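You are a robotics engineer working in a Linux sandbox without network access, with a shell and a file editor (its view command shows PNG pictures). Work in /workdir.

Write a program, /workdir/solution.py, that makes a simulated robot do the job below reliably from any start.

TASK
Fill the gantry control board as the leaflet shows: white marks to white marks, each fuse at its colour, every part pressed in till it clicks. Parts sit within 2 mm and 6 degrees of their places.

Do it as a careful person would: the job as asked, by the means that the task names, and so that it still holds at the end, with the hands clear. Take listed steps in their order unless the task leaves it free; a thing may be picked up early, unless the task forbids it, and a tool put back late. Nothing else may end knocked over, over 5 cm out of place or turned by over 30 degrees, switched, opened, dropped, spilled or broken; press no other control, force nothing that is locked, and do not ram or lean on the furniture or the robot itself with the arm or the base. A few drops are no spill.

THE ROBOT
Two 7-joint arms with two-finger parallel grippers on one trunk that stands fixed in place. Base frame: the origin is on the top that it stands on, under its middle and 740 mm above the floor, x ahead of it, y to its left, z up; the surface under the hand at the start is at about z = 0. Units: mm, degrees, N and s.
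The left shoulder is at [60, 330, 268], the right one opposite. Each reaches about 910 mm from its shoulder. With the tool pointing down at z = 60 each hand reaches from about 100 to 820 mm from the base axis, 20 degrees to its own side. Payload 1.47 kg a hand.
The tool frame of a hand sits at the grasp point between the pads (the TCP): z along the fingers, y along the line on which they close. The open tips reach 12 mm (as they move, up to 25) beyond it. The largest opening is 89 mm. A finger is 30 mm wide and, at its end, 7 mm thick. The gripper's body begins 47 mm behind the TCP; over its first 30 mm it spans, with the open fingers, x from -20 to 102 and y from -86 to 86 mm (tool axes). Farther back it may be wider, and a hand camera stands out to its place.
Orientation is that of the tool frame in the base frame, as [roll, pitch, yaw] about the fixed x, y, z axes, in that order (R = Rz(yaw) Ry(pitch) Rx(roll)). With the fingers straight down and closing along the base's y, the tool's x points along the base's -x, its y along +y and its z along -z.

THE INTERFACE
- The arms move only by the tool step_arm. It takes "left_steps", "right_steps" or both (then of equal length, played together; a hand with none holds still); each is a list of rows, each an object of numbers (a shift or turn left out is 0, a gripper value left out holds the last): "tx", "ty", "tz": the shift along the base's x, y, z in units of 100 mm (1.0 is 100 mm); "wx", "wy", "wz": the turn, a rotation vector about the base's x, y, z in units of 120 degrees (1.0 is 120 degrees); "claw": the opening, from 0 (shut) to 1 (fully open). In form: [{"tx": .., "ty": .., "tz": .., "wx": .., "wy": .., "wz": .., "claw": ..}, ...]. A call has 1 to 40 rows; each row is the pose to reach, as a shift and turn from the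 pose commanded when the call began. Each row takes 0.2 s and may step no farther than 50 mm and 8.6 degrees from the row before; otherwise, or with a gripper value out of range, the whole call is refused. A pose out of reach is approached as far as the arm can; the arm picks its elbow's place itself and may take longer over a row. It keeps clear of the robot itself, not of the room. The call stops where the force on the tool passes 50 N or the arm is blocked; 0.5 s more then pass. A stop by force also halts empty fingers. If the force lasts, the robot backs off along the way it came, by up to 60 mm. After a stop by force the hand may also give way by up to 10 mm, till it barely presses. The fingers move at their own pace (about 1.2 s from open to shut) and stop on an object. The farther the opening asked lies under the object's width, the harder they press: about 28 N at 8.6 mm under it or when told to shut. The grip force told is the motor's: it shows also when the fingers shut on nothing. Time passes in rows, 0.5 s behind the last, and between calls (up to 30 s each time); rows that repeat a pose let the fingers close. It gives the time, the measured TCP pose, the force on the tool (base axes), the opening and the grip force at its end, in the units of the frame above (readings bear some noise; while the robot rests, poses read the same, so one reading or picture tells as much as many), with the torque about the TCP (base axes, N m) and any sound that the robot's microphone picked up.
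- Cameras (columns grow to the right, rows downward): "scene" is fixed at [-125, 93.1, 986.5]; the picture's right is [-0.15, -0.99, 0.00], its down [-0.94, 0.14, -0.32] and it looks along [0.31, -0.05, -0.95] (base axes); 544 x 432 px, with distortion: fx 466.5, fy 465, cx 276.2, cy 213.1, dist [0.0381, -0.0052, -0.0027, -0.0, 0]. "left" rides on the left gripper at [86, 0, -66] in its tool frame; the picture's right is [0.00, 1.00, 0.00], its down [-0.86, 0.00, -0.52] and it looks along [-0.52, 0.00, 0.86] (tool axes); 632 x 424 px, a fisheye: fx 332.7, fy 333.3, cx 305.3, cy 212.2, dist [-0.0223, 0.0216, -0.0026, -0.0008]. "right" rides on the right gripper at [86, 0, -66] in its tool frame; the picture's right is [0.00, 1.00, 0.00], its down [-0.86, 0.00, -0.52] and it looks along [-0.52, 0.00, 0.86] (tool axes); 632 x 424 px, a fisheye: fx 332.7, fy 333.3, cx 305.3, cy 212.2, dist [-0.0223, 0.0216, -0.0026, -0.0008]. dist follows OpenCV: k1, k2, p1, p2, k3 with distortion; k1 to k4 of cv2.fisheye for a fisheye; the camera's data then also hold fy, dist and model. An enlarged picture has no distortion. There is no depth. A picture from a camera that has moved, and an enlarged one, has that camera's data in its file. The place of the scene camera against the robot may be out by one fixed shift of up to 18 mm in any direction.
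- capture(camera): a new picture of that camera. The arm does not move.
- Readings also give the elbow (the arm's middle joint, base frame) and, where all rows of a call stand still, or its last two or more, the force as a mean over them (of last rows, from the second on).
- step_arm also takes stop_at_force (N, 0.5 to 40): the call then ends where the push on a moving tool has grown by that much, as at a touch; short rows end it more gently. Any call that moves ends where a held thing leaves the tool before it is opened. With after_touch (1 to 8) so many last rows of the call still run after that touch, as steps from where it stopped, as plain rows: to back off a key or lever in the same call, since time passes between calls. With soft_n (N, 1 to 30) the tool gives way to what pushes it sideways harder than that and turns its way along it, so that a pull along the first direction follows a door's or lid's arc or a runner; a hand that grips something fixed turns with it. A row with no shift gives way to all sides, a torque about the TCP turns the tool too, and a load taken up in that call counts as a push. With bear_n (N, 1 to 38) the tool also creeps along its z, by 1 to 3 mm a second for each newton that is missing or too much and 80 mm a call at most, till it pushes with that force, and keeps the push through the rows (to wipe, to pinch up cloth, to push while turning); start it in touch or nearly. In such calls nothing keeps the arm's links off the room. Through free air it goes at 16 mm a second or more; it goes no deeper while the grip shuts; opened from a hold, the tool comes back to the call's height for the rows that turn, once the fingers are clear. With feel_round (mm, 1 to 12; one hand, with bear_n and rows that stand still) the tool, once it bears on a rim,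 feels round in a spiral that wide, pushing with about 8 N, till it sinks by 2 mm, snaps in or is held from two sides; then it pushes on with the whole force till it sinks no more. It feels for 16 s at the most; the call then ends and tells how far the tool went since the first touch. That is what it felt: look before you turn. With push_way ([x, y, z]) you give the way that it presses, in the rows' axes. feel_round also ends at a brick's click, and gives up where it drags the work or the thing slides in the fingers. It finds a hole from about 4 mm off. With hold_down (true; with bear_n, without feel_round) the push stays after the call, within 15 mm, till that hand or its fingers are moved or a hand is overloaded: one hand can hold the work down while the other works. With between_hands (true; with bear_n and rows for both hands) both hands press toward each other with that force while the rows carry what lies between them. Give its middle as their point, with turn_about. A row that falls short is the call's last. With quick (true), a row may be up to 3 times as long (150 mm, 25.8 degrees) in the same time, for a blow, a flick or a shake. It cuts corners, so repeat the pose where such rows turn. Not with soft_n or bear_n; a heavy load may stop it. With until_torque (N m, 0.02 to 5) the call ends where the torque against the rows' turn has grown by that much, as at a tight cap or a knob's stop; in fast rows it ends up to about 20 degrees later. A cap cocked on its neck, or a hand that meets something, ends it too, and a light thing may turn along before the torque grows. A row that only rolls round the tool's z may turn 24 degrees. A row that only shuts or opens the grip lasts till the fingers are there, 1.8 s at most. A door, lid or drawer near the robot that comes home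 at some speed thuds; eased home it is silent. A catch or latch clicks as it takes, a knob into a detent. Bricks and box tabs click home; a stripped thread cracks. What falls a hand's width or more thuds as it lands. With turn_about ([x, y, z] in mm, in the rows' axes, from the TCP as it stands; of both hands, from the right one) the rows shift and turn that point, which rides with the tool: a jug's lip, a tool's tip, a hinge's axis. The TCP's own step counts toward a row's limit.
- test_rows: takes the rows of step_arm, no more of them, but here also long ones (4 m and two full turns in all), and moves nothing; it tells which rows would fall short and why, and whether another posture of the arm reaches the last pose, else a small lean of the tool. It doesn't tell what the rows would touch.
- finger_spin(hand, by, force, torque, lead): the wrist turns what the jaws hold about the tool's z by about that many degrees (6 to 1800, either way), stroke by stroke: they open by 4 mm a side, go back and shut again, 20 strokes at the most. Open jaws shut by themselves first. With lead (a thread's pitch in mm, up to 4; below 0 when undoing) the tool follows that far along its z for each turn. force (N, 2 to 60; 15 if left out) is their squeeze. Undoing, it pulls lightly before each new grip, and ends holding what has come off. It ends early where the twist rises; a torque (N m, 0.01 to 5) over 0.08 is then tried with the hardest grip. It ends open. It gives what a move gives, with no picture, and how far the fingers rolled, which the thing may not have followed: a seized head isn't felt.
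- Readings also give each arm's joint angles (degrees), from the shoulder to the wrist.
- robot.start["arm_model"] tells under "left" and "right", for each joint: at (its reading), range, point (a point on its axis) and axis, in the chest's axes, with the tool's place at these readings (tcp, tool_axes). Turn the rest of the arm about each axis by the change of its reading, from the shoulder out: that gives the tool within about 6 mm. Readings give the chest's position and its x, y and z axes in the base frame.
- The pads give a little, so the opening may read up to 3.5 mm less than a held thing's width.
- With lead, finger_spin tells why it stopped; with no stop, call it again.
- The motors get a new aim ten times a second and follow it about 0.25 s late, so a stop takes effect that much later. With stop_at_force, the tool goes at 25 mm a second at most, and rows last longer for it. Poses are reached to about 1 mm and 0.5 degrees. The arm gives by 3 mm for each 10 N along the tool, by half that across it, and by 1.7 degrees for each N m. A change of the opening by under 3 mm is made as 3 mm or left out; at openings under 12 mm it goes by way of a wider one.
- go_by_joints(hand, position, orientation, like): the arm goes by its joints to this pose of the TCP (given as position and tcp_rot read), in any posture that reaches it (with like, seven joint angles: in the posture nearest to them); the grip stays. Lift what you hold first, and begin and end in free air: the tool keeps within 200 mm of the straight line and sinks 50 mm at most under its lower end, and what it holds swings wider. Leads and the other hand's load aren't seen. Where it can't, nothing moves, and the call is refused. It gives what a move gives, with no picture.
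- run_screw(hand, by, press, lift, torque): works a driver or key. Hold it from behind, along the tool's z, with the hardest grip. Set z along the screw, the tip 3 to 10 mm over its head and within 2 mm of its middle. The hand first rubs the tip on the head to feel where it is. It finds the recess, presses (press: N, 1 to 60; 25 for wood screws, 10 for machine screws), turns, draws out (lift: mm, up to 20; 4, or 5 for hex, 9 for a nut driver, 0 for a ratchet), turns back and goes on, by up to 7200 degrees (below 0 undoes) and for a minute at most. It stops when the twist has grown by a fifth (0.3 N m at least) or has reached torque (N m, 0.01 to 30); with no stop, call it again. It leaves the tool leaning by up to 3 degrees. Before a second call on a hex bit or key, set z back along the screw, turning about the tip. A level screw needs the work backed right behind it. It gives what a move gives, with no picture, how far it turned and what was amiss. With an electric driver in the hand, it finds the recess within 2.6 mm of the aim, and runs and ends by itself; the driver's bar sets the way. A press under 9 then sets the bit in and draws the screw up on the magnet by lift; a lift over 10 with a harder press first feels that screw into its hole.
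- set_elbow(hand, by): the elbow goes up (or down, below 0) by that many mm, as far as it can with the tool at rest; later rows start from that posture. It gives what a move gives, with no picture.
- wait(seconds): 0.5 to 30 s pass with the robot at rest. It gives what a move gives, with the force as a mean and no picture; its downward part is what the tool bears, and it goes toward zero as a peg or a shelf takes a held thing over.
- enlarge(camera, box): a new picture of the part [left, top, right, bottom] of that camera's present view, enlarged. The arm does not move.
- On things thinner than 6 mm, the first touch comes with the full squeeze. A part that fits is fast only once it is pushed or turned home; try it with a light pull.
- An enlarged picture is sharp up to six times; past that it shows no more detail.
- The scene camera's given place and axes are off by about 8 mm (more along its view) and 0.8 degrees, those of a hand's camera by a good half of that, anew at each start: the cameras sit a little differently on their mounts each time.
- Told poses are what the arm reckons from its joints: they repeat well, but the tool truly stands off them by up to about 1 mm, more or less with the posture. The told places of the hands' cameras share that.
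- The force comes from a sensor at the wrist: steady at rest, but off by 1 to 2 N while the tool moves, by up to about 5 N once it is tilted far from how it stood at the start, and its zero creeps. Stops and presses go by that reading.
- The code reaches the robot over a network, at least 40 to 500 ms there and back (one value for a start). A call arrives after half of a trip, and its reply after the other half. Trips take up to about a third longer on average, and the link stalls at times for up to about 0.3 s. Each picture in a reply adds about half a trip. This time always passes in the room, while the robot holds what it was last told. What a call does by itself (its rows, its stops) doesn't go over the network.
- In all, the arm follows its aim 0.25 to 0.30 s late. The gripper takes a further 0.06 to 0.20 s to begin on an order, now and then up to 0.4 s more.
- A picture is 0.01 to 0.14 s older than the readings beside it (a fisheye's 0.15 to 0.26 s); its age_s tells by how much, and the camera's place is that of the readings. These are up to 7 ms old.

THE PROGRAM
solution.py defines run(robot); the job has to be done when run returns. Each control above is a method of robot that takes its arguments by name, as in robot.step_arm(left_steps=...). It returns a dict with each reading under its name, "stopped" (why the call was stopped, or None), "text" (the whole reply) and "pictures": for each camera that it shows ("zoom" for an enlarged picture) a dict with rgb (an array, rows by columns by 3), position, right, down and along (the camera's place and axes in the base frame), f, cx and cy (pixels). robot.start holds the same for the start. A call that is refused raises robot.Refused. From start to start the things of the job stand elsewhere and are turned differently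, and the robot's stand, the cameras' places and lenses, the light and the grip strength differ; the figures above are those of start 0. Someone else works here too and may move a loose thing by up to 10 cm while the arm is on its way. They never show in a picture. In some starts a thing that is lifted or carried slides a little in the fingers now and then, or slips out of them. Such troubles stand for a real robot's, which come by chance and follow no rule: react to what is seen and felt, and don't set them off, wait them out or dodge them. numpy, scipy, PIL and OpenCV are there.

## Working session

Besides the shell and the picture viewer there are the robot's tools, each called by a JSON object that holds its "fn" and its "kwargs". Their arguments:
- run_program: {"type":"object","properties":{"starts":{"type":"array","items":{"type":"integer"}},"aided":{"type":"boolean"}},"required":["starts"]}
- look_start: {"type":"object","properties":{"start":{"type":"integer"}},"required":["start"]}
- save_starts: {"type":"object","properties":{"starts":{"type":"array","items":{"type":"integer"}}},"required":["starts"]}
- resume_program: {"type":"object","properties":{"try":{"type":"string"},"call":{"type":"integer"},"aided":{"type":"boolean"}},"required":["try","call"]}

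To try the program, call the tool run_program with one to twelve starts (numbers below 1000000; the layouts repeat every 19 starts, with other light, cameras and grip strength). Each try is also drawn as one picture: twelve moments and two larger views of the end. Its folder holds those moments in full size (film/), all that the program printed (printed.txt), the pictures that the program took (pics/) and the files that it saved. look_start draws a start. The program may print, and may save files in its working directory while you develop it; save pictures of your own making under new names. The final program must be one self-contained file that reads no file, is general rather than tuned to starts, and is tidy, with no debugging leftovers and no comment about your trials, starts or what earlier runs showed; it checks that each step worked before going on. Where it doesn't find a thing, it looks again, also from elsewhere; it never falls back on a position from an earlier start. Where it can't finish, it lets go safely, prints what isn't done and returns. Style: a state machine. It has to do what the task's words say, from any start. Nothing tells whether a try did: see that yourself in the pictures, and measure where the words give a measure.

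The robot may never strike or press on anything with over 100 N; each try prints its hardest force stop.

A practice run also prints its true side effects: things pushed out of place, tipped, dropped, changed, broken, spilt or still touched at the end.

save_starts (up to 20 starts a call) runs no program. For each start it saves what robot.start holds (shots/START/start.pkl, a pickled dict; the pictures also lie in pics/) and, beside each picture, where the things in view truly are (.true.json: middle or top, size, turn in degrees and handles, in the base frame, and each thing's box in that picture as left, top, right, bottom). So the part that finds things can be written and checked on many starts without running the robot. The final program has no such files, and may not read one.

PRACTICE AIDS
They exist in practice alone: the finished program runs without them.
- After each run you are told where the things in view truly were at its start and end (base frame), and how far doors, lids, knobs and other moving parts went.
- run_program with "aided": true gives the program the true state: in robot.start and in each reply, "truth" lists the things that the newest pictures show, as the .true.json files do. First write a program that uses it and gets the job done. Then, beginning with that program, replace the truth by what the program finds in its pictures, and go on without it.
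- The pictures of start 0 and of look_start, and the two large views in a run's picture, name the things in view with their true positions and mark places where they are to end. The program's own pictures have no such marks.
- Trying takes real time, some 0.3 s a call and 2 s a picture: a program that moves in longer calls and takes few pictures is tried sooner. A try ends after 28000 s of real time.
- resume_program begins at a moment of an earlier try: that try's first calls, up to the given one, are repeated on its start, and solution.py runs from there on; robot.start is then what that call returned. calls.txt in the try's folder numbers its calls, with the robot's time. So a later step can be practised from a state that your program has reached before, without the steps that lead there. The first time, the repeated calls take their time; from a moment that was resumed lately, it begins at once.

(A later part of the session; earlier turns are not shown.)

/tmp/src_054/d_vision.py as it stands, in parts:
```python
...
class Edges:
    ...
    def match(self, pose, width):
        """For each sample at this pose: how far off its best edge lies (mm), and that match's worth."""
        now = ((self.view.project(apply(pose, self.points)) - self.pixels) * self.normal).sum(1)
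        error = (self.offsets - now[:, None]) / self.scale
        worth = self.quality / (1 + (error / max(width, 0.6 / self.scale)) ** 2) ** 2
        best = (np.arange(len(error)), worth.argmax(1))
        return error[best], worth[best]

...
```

```bash
cd /workdir; cat src/j_grasp.py
```

```text
# ------------------------------------------------------------------ grasps

STANDOFF = 26.0
LEAST_CONTACT, LEAST_SEATING_CONTACT = 11.0, 30.0
MOST_SEATING_LEAN = 27.0
# The room round a part as a grasp is tried: how much wider than the part the fingers
# open, how far they stay from other things, and what that costs.
ROOMS = ((13.0, 3.0, 0.0), (9.0, 2.0, 0.7), (6.0, 0.8, 2.0))


@dataclass(eq=False)
class Grasp:
    """A hold with the tool's pose and the held face's points, both in the part's frame."""
    hold: Hold
    tool: np.ndarray
    face: np.ndarray
    cost: float
    opening: float = 0.0

    def contact(self):
        """The area on which a pad bears."""
        x, _, z = apply(inverse(self.tool), self.face).T
        beyond = np.maximum(np.c_[np.abs(x) - PAD_HALF_WIDTH, z - tip_reach(self.hold.width)] + 3, 0)
        return self.hold.area * (np.linalg.norm(beyond, axis=1) < 3).mean()

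    def squared(self, kind):
        """The grasp with the pads flat on the held faces and those midway between them."""
        on_sleeve = kind.round and not self.hold.spare
        across = unit(self.tool[:3, 1] * ((1, 1, 0) if on_sleeve else np.eye(3)[self.hold.axis]))
        position = self.tool[:3, 3] + across * (across @ (self.hold.middle - self.tool[:3, 3]))
        along = unit(np.cross(self.tool[:3, 0], across))
        face = apply(turn(Z, heading(across) - 90), self.hold.points) if on_sleeve else self.face
        return replace(self, tool=axes(np.cross(across, along), along, position), face=face)

    def shifted_to(self, kind, tool):
        """The grasp with the tool at another pose on the part, which may be on other faces."""
        alike = [hold for hold in kind.holds if abs(hold.width - self.hold.width) < 2]
        hold = self.hold if kind.round else max(alike, key=lambda hold: abs(tool[hold.axis, 1]))
        return replace(self, hold=hold, tool=tool, face=self.face if kind.round else hold.points)

    def boxes(self, opening=None):
        """The room that the hand takes as it opens and shuts, in the tool's frame."""
        opening = opening or self.opening
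        return np.vstack([finger_boxes(self.hold.width, opening), palm_boxes(opening)])


def approaches(kind, way, tilts, slides):
    """Grasps with the fingers pointing about this way (in the part's frame) and their
    tips just level with the held faces; the plainest first."""
    grasps = []
    for hold in kind.holds:
        rolls = (0,) if not kind.round else range(0, 180, 15) if abs(way[2]) > 0.9 else (heading(way),)
        for roll, side, tilt in itertools.product(rolls, (1, -1), tilts):
            across, face = side * turn(Z, roll)[:3, hold.axis], apply(turn(Z, roll), hold.points)
            along = apply(turn(across, tilt), unit(way - (way @ across) * across))
            if along @ way > 0.55:
                tool = axes(np.cross(across, along), along, hold.middle)
                side_reach, _, top = apply(inverse(tool), face).min(0) / 0.92
                cost = (angle_to(along, way) / 22) ** 2 + 1.5 * hold.spare
                grasps += [Grasp(hold, tool @ shift(slide, 0, top - tip_reach(hold.width)), face, cost + abs(slide) / 15)
                           for slide in slides if abs(slide) + side_reach < PAD_HALF_WIDTH - 2]
    return sorted(grasps, key=lambda grasp: grasp.cost)


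def sunk(kind, grasp, opening, obstacles, clearance):
    """An approach taken as deep as the obstacles (in the part's frame) let it go, or None."""
    hand, fingers = grasp.boxes(opening), finger_boxes(grasp.hold.width + 1, opening)

    def free(depth):
        tool = grasp.tool @ shift(z=depth)
        return (least_gap(posed(tool, hand), obstacles, 5) > clearance
                and (kind.round or box_gaps(posed(tool, fingers), kind.shape.boxes).min() > 0.4))

    extent = np.ptp(apply(inverse(grasp.tool), grasp.face)[:, 2]) / 0.92
    depth = wanted = deepest = min(kind.grip_depth, extent + (4 if kind.round else 2))
    if not free(wanted):
        depth = 2.0
        if not free(depth):
            return None
        for _ in range(5):
            middle = (depth + deepest) / 2
            depth, deepest = (middle, deepest) if free(middle) else (depth, middle)
    grasp = Grasp(grasp.hold, grasp.tool @ shift(z=depth), grasp.face, grasp.cost, opening)
    if grasp.contact() < LEAST_CONTACT:
        return None
    grasp.cost += 30 / grasp.contact() + 4 * (1 - depth / wanted) ** 2
    return grasp


def widened(boxes, margin):
    """The boxes, grown sideways but not upward."""
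    boxes = boxes.copy()
    boxes[:, 3:6] += margin * np.sqrt(np.maximum(1 - boxes[:, 12:15] ** 2, 0))
    return boxes


@dataclass(eq=False)
class Move:
    """A hand's pose with the joint angles for it, and the cost of the way that it belongs to."""
    cost: float
    hand: str
    pose: np.ndarray
    joints: np.ndarray
    grasp: Grasp = None


@dataclass
class Push:
    """The tool's first pose, its shift from there and the fingers' opening."""
    cost: float
    pose: np.ndarray
    way: np.ndarray
    opening: float


def cheapest(moves):
    return min((move for move in moves if move), key=lambda move: move.cost, default=None)


class Planner:
    """Chooses how a part gets from where it lies into its socket."""

    PASSING, SETTING_DOWN = 2.5, 9.0

    def __init__(self, mover):
        self.mover, self.rig, self.bench = mover, mover.rig, mover.bench
        self.barred = []

    def bar(self, move, within=5.0):
        """Keep off a move that turned out not to work, and off those within some mm of it."""
        self.barred.append((move, within))

    def move(self, hand, pose, grasp=None):
        """The move to a pose while the other arm is parked, or None."""
        if any(hand == move.hand and (np.array(gap(pose, move.pose)) < (within, 9)).all() for move, within in self.barred):
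            return None
        posture = self.mover.posture(hand, pose, hand_boxes(grasp.opening if grasp else 0))
        stretch = max(0, norm((pose[:3, 3] - self.rig.arms[hand].foot)[:2]) - 420) / 400
        return posture and Move(posture[1] + stretch, hand, pose, posture[0], grasp)

    def seating(self, hand, grasp, socket, obstacles):
        """The move that seats a part which is held like this, or None."""
        tilt, moves = lean(-grasp.tool[:3, 2]), []
        if tilt > MOST_SEATING_LEAN or grasp.hold.spare or grasp.contact() < LEAST_SEATING_CONTACT:
            return None
        for half_turn in socket.kind.turns:
            pose = self.bench.board @ socket.seat @ turn(Z, half_turn) @ grasp.tool
            if least_gap(posed(pose, grasp.boxes(grasp.hold.width + 7)), obstacles, 5) > 0.3:
                moves.append(self.move(hand, pose, grasp))
        move = cheapest(moves)
        if move:
            stripe_hidden = socket.kind.round * (angle_to(grasp.tool[:3, 0], -Y) / 35) ** 2
            off_centre = max(0, norm(apply(grasp.tool, tip_reach(grasp.hold.width) * Z)[:2]) - 7)
            move.cost += (tilt / 15) ** 2 + (45 / grasp.contact()) ** 2 + (off_centre / 8) ** 2 + stripe_hidden
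        return move

    def takings(self, giver, given, socket, obstacles):
        """The grasps with which the other hand could take a part over and seat it; the best first."""
        kind, grasps = socket.kind, []
        giving = np.vstack([posed(given.tool @ shift(z=-back), given.boxes(given.hold.width + 9)) for back in (0, STANDOFF)])
        for grasp in approaches(kind, -Z, (0, -12, 12), (0, -6, 6)):
            if grasps and grasp.cost > min(found.cost for found in grasps) + 0.5:
                break
            grasp = not grasp.hold.spare and sunk(kind, grasp, grasp.hold.width + 11, giving, 2.5)
            if grasp and least_gap(posed(grasp.tool @ shift(z=-STANDOFF), grasp.boxes()), giving, 9) > 6:
                seating = self.seating(OTHER[giver], grasp, socket, obstacles)
                if seating:
                    grasp.cost += seating.cost
                    grasps.append(grasp)
        return sorted(grasps, key=lambda grasp: grasp.cost)

    def onward_cost(self, hand, grasp, socket, obstacles):
        """What it takes to get a part that is held like this into its socket; with no socket, out of the way."""
        if not socket:
            return self.SETTING_DOWN
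        seating = self.seating(hand, grasp, socket, obstacles)
        if seating:
            return min(seating.cost, self.SETTING_DOWN)
        takings = lean(-grasp.tool[:3, 2]) > 40 and self.takings(hand, grasp, socket, obstacles)
        return min(self.PASSING + takings[0].cost, self.SETTING_DOWN) if takings else self.SETTING_DOWN

    def picking(self, part, socket):
        """The best move to take a loose part, or None."""
        obstacles, best = self.bench.obstacles(part), None
        near = obstacles[point_gaps(part.middle[None], obstacles)[0] < 200]
        around = [posed(inverse(part.pose), widened(near, margin)) for _, margin, _ in ROOMS]
        least_onward = self.SETTING_DOWN if not socket else self.PASSING + 0.5 if lean(part.pose[:3, 2]) > 75 else 0.0
        for approach in approaches(part.kind, -part.pose[2, :3], (0, -12, 12, -24, 24, -36, 36, -48, 48),
                                   (0, -6, 6, -12, 12, -17.5, 17.5, -22, 22)):
            if best and approach.cost + least_onward > best.cost - 0.5:
                break
            grasps = []
            for (wider, _, cost), boxes in zip(ROOMS, around):
                if not grasps or grasps[-1].cost > approach.cost + cost + 1.5:
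                    grasp = sunk(part.kind, approach, approach.hold.width + wider, boxes, 0.4)
                    if grasp:
                        grasp.cost += cost
                        grasps.append(grasp)
            grasp = cheapest(grasps)
            for hand in HANDS if grasp else ():
                move = self.move(hand, part.pose @ grasp.tool, grasp)
                if move and not (best and move.cost + grasp.cost + least_onward > best.cost):
                    move.cost += grasp.cost + self.onward_cost(hand, grasp, socket, obstacles)
                    best = cheapest([best, move])
        return best

    def pushes(self, part, way, obstacles):
        """The ways to push a part in one direction, with the shut fingers or with the lower one of
        a tilted hand. The more room the part has at the end, the less a push costs."""
        bottom, top = part.hull[:, 2].min(), part.hull[:, 2].max()
        shifts, backs = np.arange(0.0, 100.0, 3.0)[:, None] * way, np.arange(45.0, 0.0, -0.75)[:, None] * -way
        ends = np.r_[part.middle[:2], bottom + 2] + shifts
        room = point_gaps(ends, obstacles).min(1)
        costs = (np.maximum(part.kind.shape.span + 14 - room, 0) + shifts @ way / 20
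                 + [3 * (self.bench.floor(end) < bottom - 3) for end in ends])
        slides = np.cumprod(room > min(room[0], *(np.ptp(part.hull @ level(a)) / 2 for a in range(0, 180, 10))) - 1)
        heights = {bottom + 2, max(bottom + 2, top - 4)}
        for tilt, roll, aside, tips in itertools.product((0, -18, 18), (90, 0), (0, -4, 4), heights):
            opening, pose = FULL_OPENING * (tilt != 0), axes(level(heading(way) + roll), -Z) @ turn(X, tilt)
            tip = apply(pose, (0, np.sign(tilt) * (opening + FINGER_THICKNESS) / 2, tip_reach(opening)))
            pose = placed(pose, np.r_[part.middle[:2], tips + abs(tilt) / 18] + aside * np.cross(Z, way) - tip)
            fingers = posed(pose, finger_boxes(opening, opening))
            back = backs[np.cumprod(gaps_along(fingers, backs, part.boxes) > 1.2).sum() - 1]
            free = np.cumprod(gaps_along(fingers, back + shifts[slides > 0], obstacles) > 0.4).sum()
            if free > 2:
                best = 2 + costs[2:free].argmin()
                cost = costs[best] + abs(tilt) / 12 + (roll == 0) + abs(aside) / 4 + (tips - bottom) / 10
                yield Push(cost, moved(pose, back), shifts[best] + 1.2 * way, opening)

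    def nudging(self, part, jams):
        """The best push for a part that is hemmed in, and the move to where it
        begins; or None. It keeps off the bearings toward which the part jams."""
        obstacles = self.bench.obstacles(part)
        above = block(about(280, part.middle[0]), about(280, part.middle[1]), (part.hull[:, 2].min() + 1.5, 200))
        near = obstacles[box_gaps(obstacles, above[None])[:, 0] < 0]
        bearings = [bearing for bearing in range(0, 360, 15) if all(abs(wrap(bearing - jam)) > 35 for jam in jams)]
        pushes = [push for bearing in bearings for push in self.pushes(part, level(bearing), near)]
        for push in sorted(pushes, key=lambda push: push.cost)[:60]:
            steps, palm = np.linspace(0 * push.way, push.way, 5), palm_boxes(push.opening)
            move = cheapest(self.move(hand, pose) for hand in HANDS for pose in (push.pose, push.pose @ turn(Z, 180))
                            if gaps_along(posed(pose, palm), steps, obstacles).min() > 2)
            if move:
                return push, move
        return None

    def meeting(self, giver, given, taken):
        """The giver's and the taker's moves for passing a part from one grasp to the other, or None."""
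        taker, obstacles, options = OTHER[giver], self.bench.obstacles(), []
        inward, to_giver = {hand: -SIDE[hand] * Y for hand in HANDS}, inverse(taken.tool) @ given.tool
        for tilt, swivel, roll in itertools.product(range(0, 91, 15), (0, -25, 25), range(0, 360, 15)):
            taking = turn(Z, swivel) @ turn(np.cross(inward[taker], Z), tilt) @ axes(level(roll), -Z)
            ways = {taker: taking[:3, 2], giver: (taking @ to_giver)[:3, 2]}
            if ways[giver][2] < 0.2 and (tilt or not swivel):
                options.append((sum(norm(ways[hand] - unit(inward[hand] - Z + 0.2 * X)) ** 2 for hand in HANDS), taking))
        places = [np.array([x, y, z]) for x, z in ((290, 105), (290, 150), (260, 210)) for y in (0, -60, -120)]
        risks = [place[2] / 100 + abs(place[1]) / 150 + max(0, 1.5 - self.bench.off_board(place) / 40) for place in places]
        best = None
        for count, (cost, taking) in enumerate(sorted(options, key=lambda option: option[0])):
            for risk, place in sorted(zip(risks, places), key=lambda option: option[0]):
                if best and (2 * cost + risk > best[0] - 0.5 or count > 40):
                    break
                poses = {taker: placed(taking, place), giver: placed(taking, place) @ to_giver}
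                bodies = {taker: taken.boxes(), giver: given.boxes(given.hold.width + 9)}
                if all(least_gap(posed(poses[hand], bodies[hand]), obstacles) > Mover.AIR + 3 for hand in HANDS):
                    moves = [self.move(giver, poses[giver], given), self.move(taker, poses[taker], taken)]
                    if all(moves) and self.mover.room_between(
                            giver, moves[0].joints, bodies[giver], moves[1].joints, bodies[taker]) > Mover.AIR:
                        total = 2 * cost + risk + sum(move.cost for move in moves)
                        best = min(best or (np.inf,), (total, *moves), key=lambda option: option[0])
        return best and best[1:]

    def setting_down(self, hand, kind, grasp):
        """The move that lays a held part on a free spot of the table, or None."""
        obstacles, rests, moves = self.bench.obstacles(), [], []
        ups = [unit(-grasp.tool[:3, 2] * (1, 1, 0) + 1e-6 * X)] if kind.round else [X, -X, Y, -Y, Z, -Z]
        for up in ups + [-grasp.tool[:3, 2]]:
            tilt, bottom = lean(-(tipped(up) @ grasp.tool)[:3, 2]), (kind.shape.hull @ up).min()
            hand_low = box_gaps(posed(shift(z=300) @ tipped(up) @ grasp.tool, grasp.boxes()), TABLE).min() - 300
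            steady = kind.round or any(abs(up @ rest) > 0.99 for rest in kind.rests)
            cost = (tilt / 25) ** 2 + max(0, bottom - hand_low) + 3 * (not steady)
            rests.append((cost, shift(z=-min(bottom, hand_low)) @ tipped(up)))
        rest = min(rests, key=lambda option: option[0])[1]
        spots = np.array([(x, y, 40.0) for x in range(170, 460, 20) for y in range(-240, 420, 20)])
        room = point_gaps(spots * (1, 1, 0), obstacles[1:]).min(1)
        from_foot = np.min([np.linalg.norm(spots - arm.foot, axis=1) for arm in self.rig.arms.values()], axis=0)
        cost = ((np.maximum(0, 70 - room) / 15) ** 2 + (np.maximum(0, 260 - from_foot) / 50) ** 2
                + np.linalg.norm(spots[:, :2] - (310, 60 * SIDE[hand] + 30), axis=1) / 120)
        for i in np.argsort(cost)[:30:3]:
            for yaw in range(-180, 180, 30):
                pose = shift(*spots[i, :2]) @ turn(Z, yaw) @ rest @ grasp.tool
                move = least_gap(posed(pose, grasp.boxes()), obstacles[1:]) > 8 and self.move(hand, pose, grasp)
                if move:
                    move.cost += cost[i] + abs(yaw) / 120
                    moves.append(move)
            if len(moves) > 12:
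                break
        return cheapest(moves)

    def pressing(self, socket):
        """The move that sets the shut fingertips on a seated part, or None."""
        top = apply(self.bench.board @ socket.seat, (*socket.kind.holds[0].middle[:2], socket.kind.shape.high[2]))
        poses = [axes(level(yaw), -Z, top + tip_reach(0) * Z) for yaw in range(0, 360, 90)]
        obstacles = self.bench.obstacles(self.bench.seated[socket])
        return cheapest(self.move(hand, pose) for hand in HANDS for pose in poses
                        if least_gap(posed(pose, hand_boxes(0)), obstacles) > 2)
```

```bash
cd /workdir; cat > /tmp/ins_stats.py <<'EOF'
import re,glob,collections
rows=[]
for f in sorted(glob.glob('runs/0[3-5]*/trace.txt')):
    txt=open(f).read()
    blocks=re.split(r'\n(?=\[S\d+ )',txt)
    for i,b in enumerate(blocks):
        m=re.match(r'\[S(\d+) .*?\] insert (.*)',b)
        if not m: continue
        goals=re.findall(r'goal .*? (hold\d w\S+) .*? A(\d+)',b)
        bears=re.findall(r"#\d+ step_arm \w+ \{'bear_n.*",b)
        if not goals: continue
        clicks=['click' in x.split('|')[-1] for x in bears]
        nxt=[re.match(r'\[S\d+ .*?\] (\w+)',x).group(1) for x in blocks[i+1:i+4]]
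        rows.append((f.split('/')[1],m.group(1),m.group(2),goals[0][0],int(goals[0][1]),int(goals[-1][1]),clicks,nxt))
print(len(rows))
by=collections.defaultdict(list)
for r in rows:
    k=('fuse' if r[2].endswith(' A') and not r[2].startswith('REL') else r[2].split()[0], r[3], min(r[4]//20*20,100))
    by[k].append(r)
for k in sorted(by):
    v=by[k]
    print(k,len(v),'first',sum(r[6][:1]==[True] for r in v),'later',sum(len(r[6])>1 and r[6][-1] for r in v),'none',sum(not any(r[6]) for r in v))
for r in rows:
    if r[6][:1]!=[True]: print(r)
EOF
python3 /tmp/ins_stats.py
```

```text
1077
('2200', 'hold1 w18', 40) 5 first 0 later 0 none 5
('2200', 'hold1 w18', 60) 37 first 0 later 0 none 37
('2200', 'hold1 w18', 80) 38 first 0 later 0 none 38
('DRIVER', 'hold0 w13.8', 60) 2 first 0 later 0 none 2
('DRIVER', 'hold0 w13.8', 80) 13 first 0 later 0 none 13
('DRIVER', 'hold0 w13.8', 100) 94 first 0 later 0 none 94
('DRIVER', 'hold1 w12.25', 60) 1 first 0 later 0 none 1
('DRIVER', 'hold1 w12.25', 80) 6 first 0 later 0 none 6
('DRIVER', 'hold1 w12.25', 100) 134 first 0 later 0 none 134
('MOTOR', 'hold0 w13', 60) 1 first 0 later 0 none 1
('MOTOR', 'hold0 w13', 80) 3 first 0 later 0 none 3
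('MOTOR', 'hold0 w13', 100) 148 first 0 later 0 none 148
('MOTOR', 'hold1 w22', 40) 2 first 0 later 0 none 2
('MOTOR', 'hold1 w22', 60) 2 first 0 later 0 none 2
('MOTOR', 'hold1 w22', 80) 17 first 0 later 0 none 17
('MOTOR', 'hold1 w22', 100) 74 first 0 later 0 none 74
('PROCESSOR', 'hold1 w12', 20) 4 first 0 later 0 none 4
('PROCESSOR', 'hold1 w12', 40) 3 first 0 later 0 none 3
('PROCESSOR', 'hold1 w12', 60) 4 first 0 later 0 none 4
('PROCESSOR', 'hold1 w12', 80) 2 first 0 later 0 none 2
('PROCESSOR', 'hold1 w12', 100) 71 first 0 later 0 none 71
('RELAY', 'hold0 w27', 100) 65 first 0 later 0 none 65
('RELAY', 'hold1 w27', 100) 105 first 0 later 0 none 105
('fuse', 'hold0 w19', 0) 1 first 0 later 0 none 1
('fuse', 'hold0 w19', 20) 7 first 0 later 0 none 7
('fuse', 'hold1 w5.4', 60) 2 first 0 later 0 none 2
('fuse', 'hold1 w5.4', 80) 13 first 0 later 0 none 13
('fuse', 'hold1 w5.4', 100) 223 first 0 later 0 none 223
('030_start40', '8', 'PROCESSOR', 'hold1 w12', 172, 172, [False], ['release', 'verify', 'choose'])
('030_start40', '17', 'DRIVER X', 'hold1 w12.25', 147, 147, [False], ['release', 'verify', 'choose'])
('030_start40', '26', 'DRIVER Y', 'hold1 w12.25', 146, 147, [False], ['release', 'verify', 'choose'])
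('030_start40', '35', 'DRIVER Z', 'hold1 w12.25', 132, 132, [False], ['release', 'verify', 'choose'])
('030_start40', '44', 'MOTOR X', 'hold0 w13', 235, 235, [False], ['release', 'verify', 'choose'])
('030_start40', '53', 'MOTOR Y', 'hold1 w22', 139, 139, [False], ['release', 'verify', 'choose'])
('030_start40', '72', 'MOTOR Z', 'hold0 w13', 93, 95, [False], ['release', 'verify', 'choose'])
('030_start40', '83', '2200 uF', 'hold1 w18', 93, 93, [False], ['release', 'verify', 'choose'])
('030_start40', '94', '20 A', 'hold1 w5.4', 122, 122, [False], ['release', 'verify', 'choose'])
('030_start40', '111', '15 A', 'hold1 w5.4', 101, 101, [False], ['release', 'verify', 'choose'])
('030_start40', '122', '10 A', 'hold1 w5.4', 101, 101, [False], ['release', 'verify', 'choose'])
('030_start40', '131', 'RELAY A', 'hold0 w27', 394, 394, [False], ['release', 'verify', 'choose'])
('030_start40', '140', 'RELAY B', 'hold1 w27', 394, 394, [False], ['release', 'verify', 'choose'])
('030_start46', '14', 'PROCESSOR', 'hold1 w12', 172, 172, [False], ['release', 'verify', 'choose'])
('030_start46', '23', 'DRIVER X', 'hold1 w12.25', 118, 119, [False], ['release', 'verify', 'choose'])
('030_start46', '32', 'DRIVER Y', 'hold0 w13.8', 117, 117, [False], ['release', 'verify', 'choose'])
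('030_start46', '41', 'DRIVER Z', 'hold1 w12.25', 130, 131, [False], ['release', 'verify', 'choose'])
('030_start46', '50', 'MOTOR X', 'hold1 w22', 139, 139, [False], ['release', 'verify', 'choose'])
('030_start46', '59', 'MOTOR Y', 'hold1 w22', 156, 156, [False], ['release', 'verify', 'choose'])
('030_start46', '68', 'MOTOR Z', 'hold1 w22', 129, 127, [False], ['release', 'verify', 'choose'])
('030_start46', '79', '2200 uF', 'hold1 w18', 93, 93, [False], ['release', 'verify', 'choose'])
('030_start46', '96', '20 A', 'hold1 w5.4', 122, 122, [False], ['release', 'verify', 'choose'])
('030_start46', '113', '15 A', 'hold1 w5.4', 122, 122, [False], ['release', 'verify', 'choose'])
('030_start46', '124', '10 A', 'hold1 w5.4', 122, 122, [False], ['release', 'verify', 'choose'])
('030_start46', '133', 'RELAY A', 'hold1 w27', 239, 239, [False], ['release', 'verify', 'choose'])
('030_start46', '142', 'RELAY B', 'hold1 w27', 394, 394, [False], ['release', 'verify', 'choose'])
('030_start47', '13', 'PROCESSOR', 'hold1 w12', 172, 172, [False], ['release', 'verify', 'choose'])
('030_start47', '22', 'DRIVER X', 'hold1 w12.25', 147, 147, [False], ['release', 'verify', 'choose'])
('030_start47', '31', 'DRIVER Y', 'hold0 w13.8', 130, 130, [False], ['release', 'verify', 'choose'])
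('030_start47', '40', 'DRIVER Z', 'hold1 w12.25', 132, 132, [False], ['release', 'verify', 'choose'])
('030_start47', '49', 'MOTOR X', 'hold0 w13', 235, 235, [False], ['release', 'verify', 'choose'])
('030_start47', '66', 'MOTOR Y', 'hold0 w13', 176, 176, [False], ['release', 'verify', 'choose'])
('030_start47', '75', 'MOTOR Z', 'hold1 w22', 156, 156, [False], ['release', 'verify', 'choose'])
('030_start47', '86', '2200 uF', 'hold1 w18', 62, 62, [False], ['release', 'verify', 'press'])
('030_start47', '99', '20 A', 'hold1 w5.4', 122, 122, [False], ['release', 'verify', 'choose'])
('030_start47', '110', '15 A', 'hold1 w5.4', 122, 122, [False], ['release', 'verify', 'choose'])
('030_start47', '127', '10 A', 'hold1 w5.4', 122, 122, [False], ['release', 'verify', 'choose'])
('030_start47', '136', 'RELAY A', 'hold1 w27', 394, 394, [False], ['release', 'verify', 'choose'])
('030_start47', '145', 'RELAY B', 'hold1 w27', 328, 328, [False], ['release', 'verify', 'choose'])
('030_start48', '14', 'PROCESSOR', 'hold1 w12', 172, 172, [False], ['release', 'verify', 'choose'])
('030_start48', '23', 'DRIVER X', 'hold0 w13.8', 130, 130, [False], ['release', 'verify', 'choose'])
('030_start48', '32', 'DRIVER Y', 'hold0 w13.8', 86, 87, [False], ['release', 'verify', 'choose'])
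('030_start48', '41', 'DRIVER Z', 'hold0 w13.8', 130, 130, [False], ['release', 'verify', 'choose'])
('030_start48', '50', 'MOTOR X', 'hold0 w13', 235, 235, [False], ['release', 'verify', 'choose'])
('030_start48', '61', 'MOTOR Y', 'hold1 w22', 107, 108, [False], ['release', 'verify', 'choose'])
('030_start48', '70', 'MOTOR Z', 'hold0 w13', 235, 235, [False], ['release', 'verify', 'choose'])
('030_start48', '81', '2200 uF', 'hold1 w18', 78, 78, [False], ['release', 'verify', 'choose'])
('030_start48', '92', '20 A', 'hold1 w5.4', 122, 122, [False], ['release', 'verify', 'choose'])
('030_start48', '103', '15 A', 'hold1 w5.4', 122, 122, [False], ['release', 'verify', 'choose'])
('030_start48', '114', '10 A', 'hold1 w5.4', 101, 101, [False], ['release', 'verify', 'choose'])
('030_start48', '123', 'RELAY A', 'hold1 w27', 394, 394, [False], ['release', 'verify', 'choose'])
('030_start48', '132', 'RELAY B', 'hold0 w27', 333, 333, [False], ['release', 'verify', 'choose'])
('030_start51', '8', 'PROCESSOR', 'hold1 w12', 138, 138, [False], ['release', 'verify', 'choose'])
('030_start51', '17', 'DRIVER X', 'hold1 w12.25', 147, 147, [False], ['release', 'verify', 'choose'])
('030_start51', '26', 'DRIVER Y', 'hold1 w12.25', 132, 132, [False], ['release', 'verify', 'choose'])
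('030_start51', '35', 'DRIVER Z', 'hold1 w12.25', 147, 147, [False], ['release', 'verify', 'choose'])
('030_start51', '44', 'MOTOR X', 'hold0 w13', 264, 264, [False], ['release', 'verify', 'choose'])
('030_start51', '53', 'MOTOR Y', 'hold1 w22', 152, 152, [False], ['release', 'verify', 'choose'])
('030_start51', '62', 'MOTOR Z', 'hold1 w22', 110, 111, [False], ['release', 'verify', 'choose'])
('030_start51', '73', '2200 uF', 'hold1 w18', 93, 93, [False], ['release', 'verify', 'choose'])
('030_start51', '84', '20 A', 'hold1 w5.4', 101, 101, [False], ['release', 'verify', 'choose'])
('030_start51', '95', '15 A', 'hold1 w5.4', 101, 101, [False], ['release', 'verify', 'choose'])
('030_start51', '106', '10 A', 'hold1 w5.4', 122, 122, [False], ['release', 'verify', 'choose'])
('030_start51', '115', 'RELAY A', 'hold1 w27', 394, 394, [False], ['release', 'verify', 'choose'])
('030_start51', '124', 'RELAY B', 'hold1 w27', 394, 394, [False], ['release', 'verify', 'choose'])
('030_start53', '10', 'PROCESSOR', 'hold1 w12', 191, 191, [False], ['release', 'verify', 'choose'])
('030_start53', '19', 'DRIVER X', 'hold0 w13.8', 91, 91, [False], ['release', 'verify', 'choose'])
('030_start53', '28', 'DRIVER Y', 'hold0 w13.8', 117, 130, [False], ['release', 'verify', 'choose'])
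('030_start53', '37', 'DRIVER Z', 'hold0 w13.8', 117, 117, [False], ['release', 'verify', 'choose'])
('030_start53', '48', 'MOTOR X', 'hold1 w22', 104, 104, [False], ['release', 'verify', 'choose'])
('030_start53', '57', 'MOTOR Y', 'hold0 w13', 235, 235, [False], ['release', 'verify', 'choose'])
('030_start53', '66', 'MOTOR Z', 'hold0 w13', 235, 235, [False], ['release', 'verify', 'choose'])
('030_start53', '77', '2200 uF', 'hold1 w18', 93, 93, [False], ['release', 'verify', 'choose'])
('030_start53', '88', '20 A', 'hold1 w5.4', 122, 101, [False], ['release', 'verify', 'choose'])
('030_start53', '105', '15 A', 'hold1 w5.4', 101, 101, [False], ['release', 'verify', 'choose'])
('030_start53', '116', '10 A', 'hold1 w5.4', 122, 122, [False], ['release', 'verify', 'choose'])
('030_start53', '125', 'RELAY A', 'hold0 w27', 323, 323, [False], ['release', 'verify', 'choose'])
('030_start53', '134', 'RELAY B', 'hold0 w27', 394, 394, [False], ['release', 'verify', 'choose'])
('030_start54', '8', 'PROCESSOR', 'hold1 w12', 172, 172, [False], ['release', 'verify', 'choose'])
('030_start54', '17', 'DRIVER X', 'hold1 w12.25', 147, 147, [False], ['release', 'verify', 'choose'])
('030_start54', '26', 'DRIVER Y', 'hold0 w13.8', 117, 130, [False], ['release', 'verify', 'choose'])
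('030_start54', '35', 'DRIVER Z', 'hold1 w12.25', 132, 132, [False], ['release', 'verify', 'choose'])
('030_start54', '44', 'MOTOR X', 'hold0 w13', 235, 264, [False], ['release', 'verify', 'choose'])
('030_start54', '53', 'MOTOR Y', 'hold1 w22', 139, 139, [False], ['release', 'verify', 'choose'])
('030_start54', '62', 'MOTOR Z', 'hold0 w13', 235, 235, [False], ['release', 'verify', 'choose'])
('030_start54', '73', '2200 uF', 'hold1 w18', 93, 93, [False], ['release', 'verify', 'choose'])
('030_start54', '90', '20 A', 'hold1 w5.4', 122, 122, [False], ['release', 'verify', 'choose'])
('030_start54', '101', '15 A', 'hold1 w5.4', 101, 101, [False], ['release', 'verify', 'choose'])
('030_start54', '112', '10 A', 'hold1 w5.4', 122, 122, [False], ['release', 'verify', 'choose'])
('030_start54', '121', 'RELAY A', 'hold1 w27', 394, 394, [False], ['release', 'verify', 'choose'])
('030_start54', '130', 'RELAY B', 'hold0 w27', 323, 323, [False], ['release', 'verify', 'choose'])
('030_start55', '14', 'PROCESSOR', 'hold1 w12', 172, 172, [False], ['release', 'verify', 'choose'])
('030_start55', '23', 'DRIVER X', 'hold0 w13.8', 130, 130, [False], ['release', 'verify', 'choose'])
('030_start55', '36', 'DRIVER Y', 'hold1 w12.25', 132, 132, [False], ['release', 'verify', 'choose'])
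('030_start55', '46', 'DRIVER Z', 'hold0 w13.8', 117, 117, [False], ['release', 'verify', 'choose'])
('030_start55', '55', 'MOTOR X', 'hold1 w22', 140, 146, [False], ['release', 'verify', 'choose'])
('030_start55', '64', 'MOTOR Y', 'hold0 w13', 235, 235, [False], ['release', 'verify', 'choose'])
('030_start55', '73', 'MOTOR Z', 'hold0 w13', 235, 235, [False], ['release', 'verify', 'choose'])
('030_start55', '86', '2200 uF', 'hold1 w18', 78, 78, [False], ['release', 'verify', 'choose'])
('030_start55', '95', '20 A', 'hold1 w5.4', 142, 142, [False], ['release', 'verify', 'choose'])
('030_start55', '106', '15 A', 'hold1 w5.4', 122, 122, [False], ['release', 'verify', 'choose'])
('030_start55', '117', '10 A', 'hold1 w5.4', 122, 122, [False], ['release', 'verify', 'choose'])
('030_start55', '126', 'RELAY A', 'hold0 w27', 394, 394, [False], ['release', 'verify', 'choose'])
('030_start55', '135', 'RELAY B', 'hold0 w27', 394, 394, [False], ['release', 'verify', 'choose'])
('031_start38', '8', 'PROCESSOR', 'hold1 w12', 153, 153, [False], ['release', 'verify', 'choose'])
('031_start38', '17', 'DRIVER X', 'hold1 w12.25', 132, 132, [False], ['release', 'verify', 'choose'])
('031_start38', '26', 'DRIVER Y', 'hold1 w12.25', 147, 147, [False], ['release', 'verify', 'choose'])
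('031_start38', '35', 'DRIVER Z', 'hold1 w12.25', 120, 120, [False], ['release', 'verify', 'choose'])
('031_start38', '44', 'MOTOR X', 'hold0 w13', 205, 205, [False], ['release', 'verify', 'choose'])
('031_start38', '61', 'MOTOR Y', 'hold0 w13', 176, 176, [False], ['release', 'verify', 'choose'])
('031_start38', '70', 'MOTOR Z', 'hold0 w13', 205, 205, [False], ['release', 'verify', 'choose'])
('031_start38', '81', '2200 uF', 'hold1 w18', 93, 93, [False], ['release', 'verify', 'choose'])
('031_start38', '92', '20 A', 'hold1 w5.4', 101, 101, [False], ['release', 'verify', 'choose'])
('031_start38', '103', '15 A', 'hold0 w19', 35, 36, [False], ['release', 'verify', 'choose'])
('031_start38', '114', '10 A', 'hold1 w5.4', 122, 122, [False], ['release', 'verify', 'choose'])
('031_start38', '131', 'RELAY A', 'hold1 w27', 281, 281, [False], ['release', 'verify', 'choose'])
('031_start38', '140', 'RELAY B', 'hold1 w27', 394, 394, [False], ['release', 'verify', 'choose'])
('031_start39', '8', 'PROCESSOR', 'hold1 w12', 44, 87, [False], ['release', 'verify', 'press'])
('031_start39', '19', 'DRIVER X', 'hold0 w13.8', 117, 117, [False], ['release', 'verify', 'choose'])
('031_start39', '28', 'DRIVER Y', 'hold0 w13.8', 86, 85, [False], ['release', 'verify', 'choose'])
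('031_start39', '37', 'DRIVER Z', 'hold0 w13.8', 118, 121, [False], ['release', 'verify', 'choose'])
('031_start39', '46', 'MOTOR X', 'hold0 w13', 164, 164, [False], ['release', 'verify', 'choose'])
('031_start39', '57', 'MOTOR Y', 'hold1 w22', 87, 87, [False], ['release', 'verify', 'choose'])
('031_start39', '66', 'MOTOR Z', 'hold0 w13', 235, 235, [False], ['release', 'verify', 'choose'])
('031_start39', '77', '2200 uF', 'hold1 w18', 93, 93, [False], ['release', 'verify', 'choose'])
('031_start39', '88', '20 A', 'hold1 w5.4', 101, 101, [False], ['release', 'verify', 'choose'])
('031_start39', '99', '15 A', 'hold1 w5.4', 101, 101, [False], ['release', 'verify', 'choose'])
('031_start39', '110', '10 A', 'hold1 w5.4', 101, 101, [False], ['release', 'verify', 'choose'])
('031_start39', '119', 'RELAY A', 'hold1 w27', 394, 394, [False], ['release', 'verify', 'choose'])
('031_start39', '128', 'RELAY B', 'hold1 w27', 394, 394, [False], ['release', 'verify', 'choose'])
('031_start41', '8', 'PROCESSOR', 'hold1 w12', 67, 100, [False], ['release', 'verify', 'press'])
('031_start41', '21', 'DRIVER X', 'hold1 w12.25', 115, 117, [False], ['release', 'verify', 'choose'])
('031_start41', '30', 'DRIVER Y', 'hold0 w13.8', 117, 117, [False], ['release', 'verify', 'choose'])
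('031_start41', '39', 'DRIVER Z', 'hold1 w12.25', 147, 147, [False], ['release', 'verify', 'choose'])
('031_start41', '56', 'MOTOR X', 'hold1 w22', 156, 156, [False], ['release', 'verify', 'choose'])
('031_start41', '67', 'MOTOR Y', 'hold0 w13', 147, 147, [False], ['release', 'verify', 'choose'])
('031_start41', '155', '2200 uF', 'hold1 w18', 93, 93, [False], ['release', 'verify', 'choose'])
< truncated lines 167-955 >
...oose'])
('054_start101', '68', 'MOTOR Z', 'hold0 w13', 235, 235, [False], ['release', 'verify', 'choose'])
('054_start101', '82', '2200 uF', 'hold1 w18', 62, 62, [False], ['release', 'verify', 'choose'])
('054_start101', '105', '20 A', 'hold1 w5.4', 81, 81, [False], ['release', 'verify', 'choose'])
('054_start101', '122', '15 A', 'hold1 w5.4', 101, 101, [False], ['release', 'verify', 'choose'])
('054_start101', '139', '10 A', 'hold1 w5.4', 122, 122, [False], ['release', 'verify', 'choose'])
('054_start101', '148', 'RELAY A', 'hold1 w27', 394, 394, [False], ['release', 'verify', 'choose'])
('054_start101', '157', 'RELAY B', 'hold0 w27', 394, 394, [False], ['release', 'verify', 'choose'])
('054_start102', '14', 'PROCESSOR', 'hold1 w12', 181, 172, [False], ['release', 'verify', 'choose'])
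('054_start102', '23', 'DRIVER X', 'hold0 w13.8', 130, 130, [False], ['release', 'verify', 'choose'])
('054_start102', '32', 'DRIVER Y', 'hold0 w13.8', 108, 111, [False], ['release', 'verify', 'choose'])
('054_start102', '41', 'DRIVER Z', 'hold1 w12.25', 147, 147, [False], ['release', 'verify', 'choose'])
('054_start102', '50', 'MOTOR X', 'hold0 w13', 235, 235, [False], ['release', 'verify', 'choose'])
('054_start102', '65', 'MOTOR Y', 'hold1 w22', 130, 130, [False], ['release', 'verify', 'choose'])
('054_start102', '74', 'MOTOR Z', 'hold0 w13', 235, 235, [False], ['release', 'verify', 'choose'])
('054_start102', '85', '2200 uF', 'hold1 w18', 78, 78, [False], ['release', 'verify', 'choose'])
('054_start102', '102', '20 A', 'hold1 w5.4', 101, 101, [False], ['release', 'verify', 'choose'])
('054_start102', '119', '15 A', 'hold1 w5.4', 101, 101, [False], ['release', 'verify', 'choose'])
('054_start102', '172', '10 A', 'hold0 w19', 35, 21, [False], ['release', 'verify', 'search'])
('054_start102', '193', 'RELAY A', 'hold1 w27', 394, 394, [False], ['release', 'verify', 'choose'])
('054_start102', '202', 'RELAY B', 'hold1 w27', 394, 394, [False], ['release', 'verify', 'choose'])
('054_start102', '224', '10 A', 'hold1 w5.4', 122, 122, [False], ['release', 'verify', 'choose'])
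('054_start117', '8', 'PROCESSOR', 'hold1 w12', 59, 64, [False], ['release', 'verify', 'press'])
('054_start117', '19', 'DRIVER X', 'hold0 w13.8', 130, 130, [False], ['release', 'verify', 'choose'])
('054_start117', '32', 'DRIVER Y', 'hold0 w13.8', 130, 130, [False], ['release', 'verify', 'choose'])
('054_start117', '41', 'DRIVER Z', 'hold1 w12.25', 132, 147, [False], ['release', 'verify', 'choose'])
('054_start117', '50', 'MOTOR X', 'hold0 w13', 235, 235, [False], ['release', 'verify', 'choose'])
('054_start117', '61', 'MOTOR Y', 'hold0 w13', 176, 176, [False], ['release', 'verify', 'choose'])
('054_start117', '70', 'MOTOR Z', 'hold1 w22', 147, 155, [False], ['release', 'verify', 'choose'])
('054_start117', '81', '2200 uF', 'hold1 w18', 93, 78, [False], ['release', 'verify', 'choose'])
('054_start117', '92', '20 A', 'hold1 w5.4', 96, 98, [False], ['release', 'verify', 'choose'])
('054_start117', '103', '15 A', 'hold1 w5.4', 122, 122, [False], ['release', 'verify', 'choose'])
('054_start117', '120', '10 A', 'hold1 w5.4', 142, 142, [False], ['release', 'verify', 'choose'])
('054_start117', '129', 'RELAY A', 'hold1 w27', 394, 394, [False], ['release', 'verify', 'choose'])
('054_start117', '138', 'RELAY B', 'hold1 w27', 394, 394, [False], ['release', 'verify', 'choose'])
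('054_start119', '8', 'PROCESSOR', 'hold1 w12', 172, 172, [False], ['release', 'verify', 'choose'])
('054_start119', '17', 'DRIVER X', 'hold0 w13.8', 116, 116, [False], ['release', 'verify', 'choose'])
('054_start119', '26', 'DRIVER Y', 'hold0 w13.8', 117, 117, [False], ['release', 'verify', 'choose'])
('054_start119', '35', 'DRIVER Z', 'hold1 w12.25', 132, 132, [False], ['release', 'verify', 'choose'])
('054_start119', '44', 'MOTOR X', 'hold0 w13', 235, 235, [False], ['release', 'verify', 'choose'])
('054_start119', '57', 'MOTOR Y', 'hold1 w22', 156, 156, [False], ['release', 'verify', 'choose'])
('054_start119', '68', 'MOTOR Z', 'hold0 w13', 176, 176, [False], ['release', 'verify', 'choose'])
('054_start119', '79', '2200 uF', 'hold1 w18', 78, 78, [False], ['release', 'verify', 'choose'])
('054_start119', '96', '20 A', 'hold1 w5.4', 122, 122, [False], ['release', 'verify', 'choose'])
('054_start119', '107', '15 A', 'hold1 w5.4', 122, 122, [False], ['release', 'verify', 'choose'])
('054_start119', '124', '10 A', 'hold1 w5.4', 122, 122, [False], ['release', 'verify', 'choose'])
('054_start119', '133', 'RELAY A', 'hold1 w27', 394, 394, [False], ['release', 'verify', 'choose'])
('054_start119', '142', 'RELAY B', 'hold1 w27', 394, 394, [False], ['release', 'verify', 'choose'])
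('054_start122', '14', 'PROCESSOR', 'hold1 w12', 180, 178, [False], ['release', 'verify', 'choose'])
('054_start122', '23', 'DRIVER X', 'hold1 w12.25', 117, 118, [False], ['release', 'verify', 'choose'])
('054_start122', '32', 'DRIVER Y', 'hold0 w13.8', 117, 117, [False], ['release', 'verify', 'choose'])
('054_start122', '41', 'DRIVER Z', 'hold1 w12.25', 93, 94, [False], ['release', 'verify', 'choose'])
('054_start122', '50', 'MOTOR X', 'hold1 w22', 156, 156, [False], ['release', 'verify', 'choose'])
('054_start122', '59', 'MOTOR Y', 'hold1 w22', 139, 139, [False], ['release', 'verify', 'choose'])
('054_start122', '68', 'MOTOR Z', 'hold1 w22', 124, 124, [False], ['release', 'verify', 'choose'])
('054_start122', '79', '2200 uF', 'hold1 w18', 93, 93, [False], ['release', 'verify', 'choose'])
('054_start122', '110', '20 A', 'hold1 w5.4', 122, 122, [False], ['release', 'verify', 'choose'])
('054_start122', '127', '15 A', 'hold1 w5.4', 101, 101, [False], ['release', 'verify', 'choose'])
('054_start122', '138', '10 A', 'hold1 w5.4', 122, 122, [False], ['release', 'verify', 'choose'])
('054_start122', '151', 'RELAY A', 'hold0 w27', 394, 394, [False], ['release', 'verify', 'choose'])
('054_start122', '162', 'RELAY B', 'hold0 w27', 338, 338, [False], ['release', 'verify', 'choose'])
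('054_start124', '14', 'PROCESSOR', 'hold1 w12', 133, 133, [False], ['release', 'verify', 'choose'])
('054_start124', '23', 'DRIVER X', 'hold0 w13.8', 130, 130, [False], ['release', 'verify', 'choose'])
('054_start124', '40', 'DRIVER Y', 'hold0 w13.8', 85, 86, [False], ['release', 'verify', 'choose'])
('054_start124', '49', 'DRIVER Z', 'hold1 w12.25', 132, 147, [False], ['release', 'verify', 'choose'])
('054_start124', '58', 'MOTOR X', 'hold0 w13', 235, 235, [False], ['release', 'verify', 'choose'])
('054_start124', '69', 'MOTOR Y', 'hold1 w22', 51, 51, [False], ['release', 'verify', 'choose'])
('054_start124', '78', 'MOTOR Z', 'hold1 w22', 139, 139, [False], ['release', 'verify', 'choose'])
('054_start124', '89', '2200 uF', 'hold1 w18', 78, 78, [False], ['release', 'verify', 'choose'])
('054_start124', '116', '20 A', 'hold1 w5.4', 122, 122, [False], ['release', 'verify', 'choose'])
('054_start124', '127', '15 A', 'hold1 w5.4', 122, 122, [False], ['release', 'verify', 'choose'])
('054_start124', '138', '10 A', 'hold1 w5.4', 101, 101, [False], ['release', 'verify', 'choose'])
('054_start124', '155', 'RELAY A', 'hold0 w27', 394, 394, [False], ['release', 'verify', 'choose'])
('054_start124', '164', 'RELAY B', 'hold0 w27', 328, 328, [False], ['release', 'verify', 'choose'])
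('054_start143', '19', 'PROCESSOR', 'hold1 w12', 172, 172, [False], ['release', 'verify', 'choose'])
('054_start143', '28', 'DRIVER X', 'hold0 w13.8', 117, 117, [False], ['release', 'verify', 'choose'])
('054_start143', '37', 'DRIVER Y', 'hold1 w12.25', 132, 132, [False], ['release', 'verify', 'choose'])
('054_start143', '46', 'DRIVER Z', 'hold0 w13.8', 88, 89, [False], ['release', 'verify', 'choose'])
('054_start143', '55', 'MOTOR X', 'hold0 w13', 235, 235, [False], ['release', 'verify', 'choose'])
('054_start143', '66', 'MOTOR Y', 'hold1 w22', 98, 98, [False], ['release', 'verify', 'choose'])
('054_start143', '75', 'MOTOR Z', 'hold0 w13', 235, 235, [False], ['release', 'verify', 'choose'])
('054_start143', '86', '2200 uF', 'hold1 w18', 78, 78, [False], ['release', 'verify', 'choose'])
('054_start143', '97', '20 A', 'hold1 w5.4', 122, 122, [False], ['release', 'verify', 'choose'])
('054_start143', '108', '15 A', 'hold1 w5.4', 122, 122, [False], ['release', 'verify', 'choose'])
('054_start143', '119', '10 A', 'hold1 w5.4', 122, 122, [False], ['release', 'verify', 'choose'])
('054_start143', '128', 'RELAY A', 'hold0 w27', 394, 394, [False], ['release', 'verify', 'choose'])
('054_start143', '137', 'RELAY B', 'hold0 w27', 338, 338, [False], ['release', 'verify', 'choose'])
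('054_start145', '14', 'PROCESSOR', 'hold1 w12', 191, 180, [False], ['release', 'verify', 'choose'])
('054_start145', '23', 'DRIVER X', 'hold1 w12.25', 125, 126, [False], ['release', 'verify', 'choose'])
('054_start145', '32', 'DRIVER Y', 'hold1 w12.25', 130, 130, [False], ['release', 'verify', 'choose'])
('054_start145', '41', 'DRIVER Z', 'hold1 w12.25', 88, 88, [False], ['release', 'verify', 'choose'])
('054_start145', '58', 'MOTOR X', 'hold0 w13', 176, 176, [False], ['release', 'verify', 'choose'])
('054_start145', '67', 'MOTOR Y', 'hold0 w13', 264, 264, [False], ['release', 'verify', 'choose'])
('054_start145', '76', 'MOTOR Z', 'hold0 w13', 73, 71, [False], ['release', 'verify', 'choose'])
('054_start145', '87', '2200 uF', 'hold1 w18', 46, 31, [False], ['release', 'verify', 'choose'])
('054_start145', '104', '20 A', 'hold1 w5.4', 101, 101, [False], ['release', 'verify', 'choose'])
('054_start145', '121', '15 A', 'hold1 w5.4', 101, 101, [False], ['release', 'verify', 'choose'])
('054_start145', '138', '10 A', 'hold1 w5.4', 122, 122, [False], ['release', 'verify', 'choose'])
('054_start145', '147', 'RELAY A', 'hold1 w27', 286, 286, [False], ['release', 'verify', 'choose'])
('054_start145', '156', 'RELAY B', 'hold1 w27', 338, 338, [False], ['release', 'verify', 'choose'])
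('054_start90', '8', 'PROCESSOR', 'hold1 w12', 176, 178, [False], ['release', 'verify', 'choose'])
('054_start90', '17', 'DRIVER X', 'hold1 w12.25', 147, 147, [False], ['release', 'verify', 'choose'])
('054_start90', '26', 'DRIVER Y', 'hold0 w13.8', 117, 130, [False], ['release', 'verify', 'choose'])
('054_start90', '35', 'DRIVER Z', 'hold1 w12.25', 147, 147, [False], ['release', 'verify', 'choose'])
('054_start90', '44', 'MOTOR X', 'hold0 w13', 235, 235, [False], ['release', 'verify', 'choose'])
('054_start90', '53', 'MOTOR Y', 'hold0 w13', 147, 147, [False], ['release', 'verify', 'choose'])
('054_start90', '62', 'MOTOR Z', 'hold0 w13', 235, 235, [False], ['release', 'verify', 'choose'])
('054_start90', '73', '2200 uF', 'hold1 w18', 78, 78, [False], ['release', 'verify', 'choose'])
('054_start90', '88', '20 A', 'hold1 w5.4', 101, 101, [False], ['release', 'verify', 'choose'])
('054_start90', '99', '15 A', 'hold1 w5.4', 122, 101, [False], ['release', 'verify', 'choose'])
('054_start90', '110', '10 A', 'hold1 w5.4', 122, 122, [False], ['release', 'verify', 'choose'])
('054_start90', '119', 'RELAY A', 'hold0 w27', 394, 394, [False], ['release', 'verify', 'choose'])
('054_start90', '128', 'RELAY B', 'hold0 w27', 394, 394, [False], ['release', 'verify', 'choose'])
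('054_start91', '8', 'PROCESSOR', 'hold1 w12', 191, 191, [False], ['release', 'verify', 'choose'])
('054_start91', '17', 'DRIVER X', 'hold0 w13.8', 117, 117, [False], ['release', 'verify', 'choose'])
('054_start91', '26', 'DRIVER Y', 'hold0 w13.8', 130, 130, [False], ['release', 'verify', 'choose'])
('054_start91', '35', 'DRIVER Z', 'hold0 w13.8', 130, 130, [False], ['release', 'verify', 'choose'])
('054_start91', '46', 'MOTOR X', 'hold1 w22', 98, 98, [False], ['release', 'verify', 'choose'])
('054_start91', '55', 'MOTOR Y', 'hold1 w22', 139, 139, [False], ['release', 'verify', 'choose'])
('054_start91', '64', 'MOTOR Z', 'hold0 w13', 235, 235, [False], ['release', 'verify', 'choose'])
('054_start91', '75', '2200 uF', 'hold1 w18', 78, 78, [False], ['release', 'verify', 'choose'])
('054_start91', '86', '20 A', 'hold1 w5.4', 122, 122, [False], ['release', 'verify', 'choose'])
('054_start91', '108', '15 A', 'hold1 w5.4', 101, 101, [False], ['release', 'verify', 'choose'])
('054_start91', '146', '10 A', 'hold1 w5.4', 101, 101, [False], ['release', 'verify', 'choose'])
('054_start91', '155', 'RELAY A', 'hold0 w27', 342, 342, [False], ['release', 'verify', 'choose'])
('054_start91', '164', 'RELAY B', 'hold0 w27', 394, 394, [False], ['release', 'verify', 'choose'])
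('054_start92', '8', 'PROCESSOR', 'hold1 w12', 172, 172, [False], ['release', 'verify', 'choose'])
('054_start92', '17', 'DRIVER X', 'hold0 w13.8', 130, 130, [False], ['release', 'verify', 'choose'])
('054_start92', '26', 'DRIVER Y', 'hold0 w13.8', 117, 117, [False], ['release', 'verify', 'choose'])
('054_start92', '35', 'DRIVER Z', 'hold1 w12.25', 147, 147, [False], ['release', 'verify', 'choose'])
('054_start92', '44', 'MOTOR X', 'hold0 w13', 264, 264, [False], ['release', 'verify', 'choose'])
('054_start92', '53', 'MOTOR Y', 'hold1 w22', 139, 139, [False], ['release', 'verify', 'choose'])
('054_start92', '62', 'MOTOR Z', 'hold0 w13', 235, 235, [False], ['release', 'verify', 'choose'])
('054_start92', '73', '2200 uF', 'hold1 w18', 93, 93, [False], ['release', 'verify', 'choose'])
('054_start92', '90', '20 A', 'hold1 w5.4', 122, 122, [False], ['release', 'verify', 'choose'])
('054_start92', '101', '15 A', 'hold1 w5.4', 122, 122, [False], ['release', 'verify', 'choose'])
('054_start92', '112', '10 A', 'hold1 w5.4', 122, 122, [False], ['release', 'verify', 'choose'])
('054_start92', '121', 'RELAY A', 'hold1 w27', 394, 394, [False], ['release', 'verify', 'choose'])
('054_start92', '130', 'RELAY B', 'hold0 w27', 323, 323, [False], ['release', 'verify', 'choose'])
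('054_start97', '8', 'PROCESSOR', 'hold1 w12', 133, 132, [False], ['release', 'verify', 'choose'])
('054_start97', '25', 'DRIVER X', 'hold1 w12.25', 132, 132, [False], ['release', 'verify', 'choose'])
('054_start97', '34', 'DRIVER Y', 'hold1 w12.25', 147, 147, [False], ['release', 'verify', 'choose'])
('054_start97', '47', 'DRIVER Z', 'hold1 w12.25', 118, 118, [False], ['release', 'verify', 'choose'])
('054_start97', '56', 'MOTOR X', 'hold0 w13', 235, 235, [False], ['release', 'verify', 'choose'])
('054_start97', '65', 'MOTOR Y', 'hold0 w13', 264, 264, [False], ['release', 'verify', 'choose'])
('054_start97', '74', 'MOTOR Z', 'hold0 w13', 193, 193, [False], ['release', 'verify', 'choose'])
('054_start97', '85', '2200 uF', 'hold1 w18', 93, 93, [False], ['release', 'verify', 'choose'])
('054_start97', '96', '20 A', 'hold1 w5.4', 101, 101, [False], ['release', 'verify', 'choose'])
('054_start97', '113', '15 A', 'hold1 w5.4', 101, 101, [False], ['release', 'verify', 'choose'])
('054_start97', '124', '10 A', 'hold1 w5.4', 101, 101, [False], ['release', 'verify', 'choose'])
('054_start97', '139', 'RELAY A', 'hold0 w27', 394, 394, [False], ['release', 'verify', 'choose'])
('054_start97', '148', 'RELAY B', 'hold1 w27', 394, 394, [False], ['release', 'verify', 'choose'])
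```

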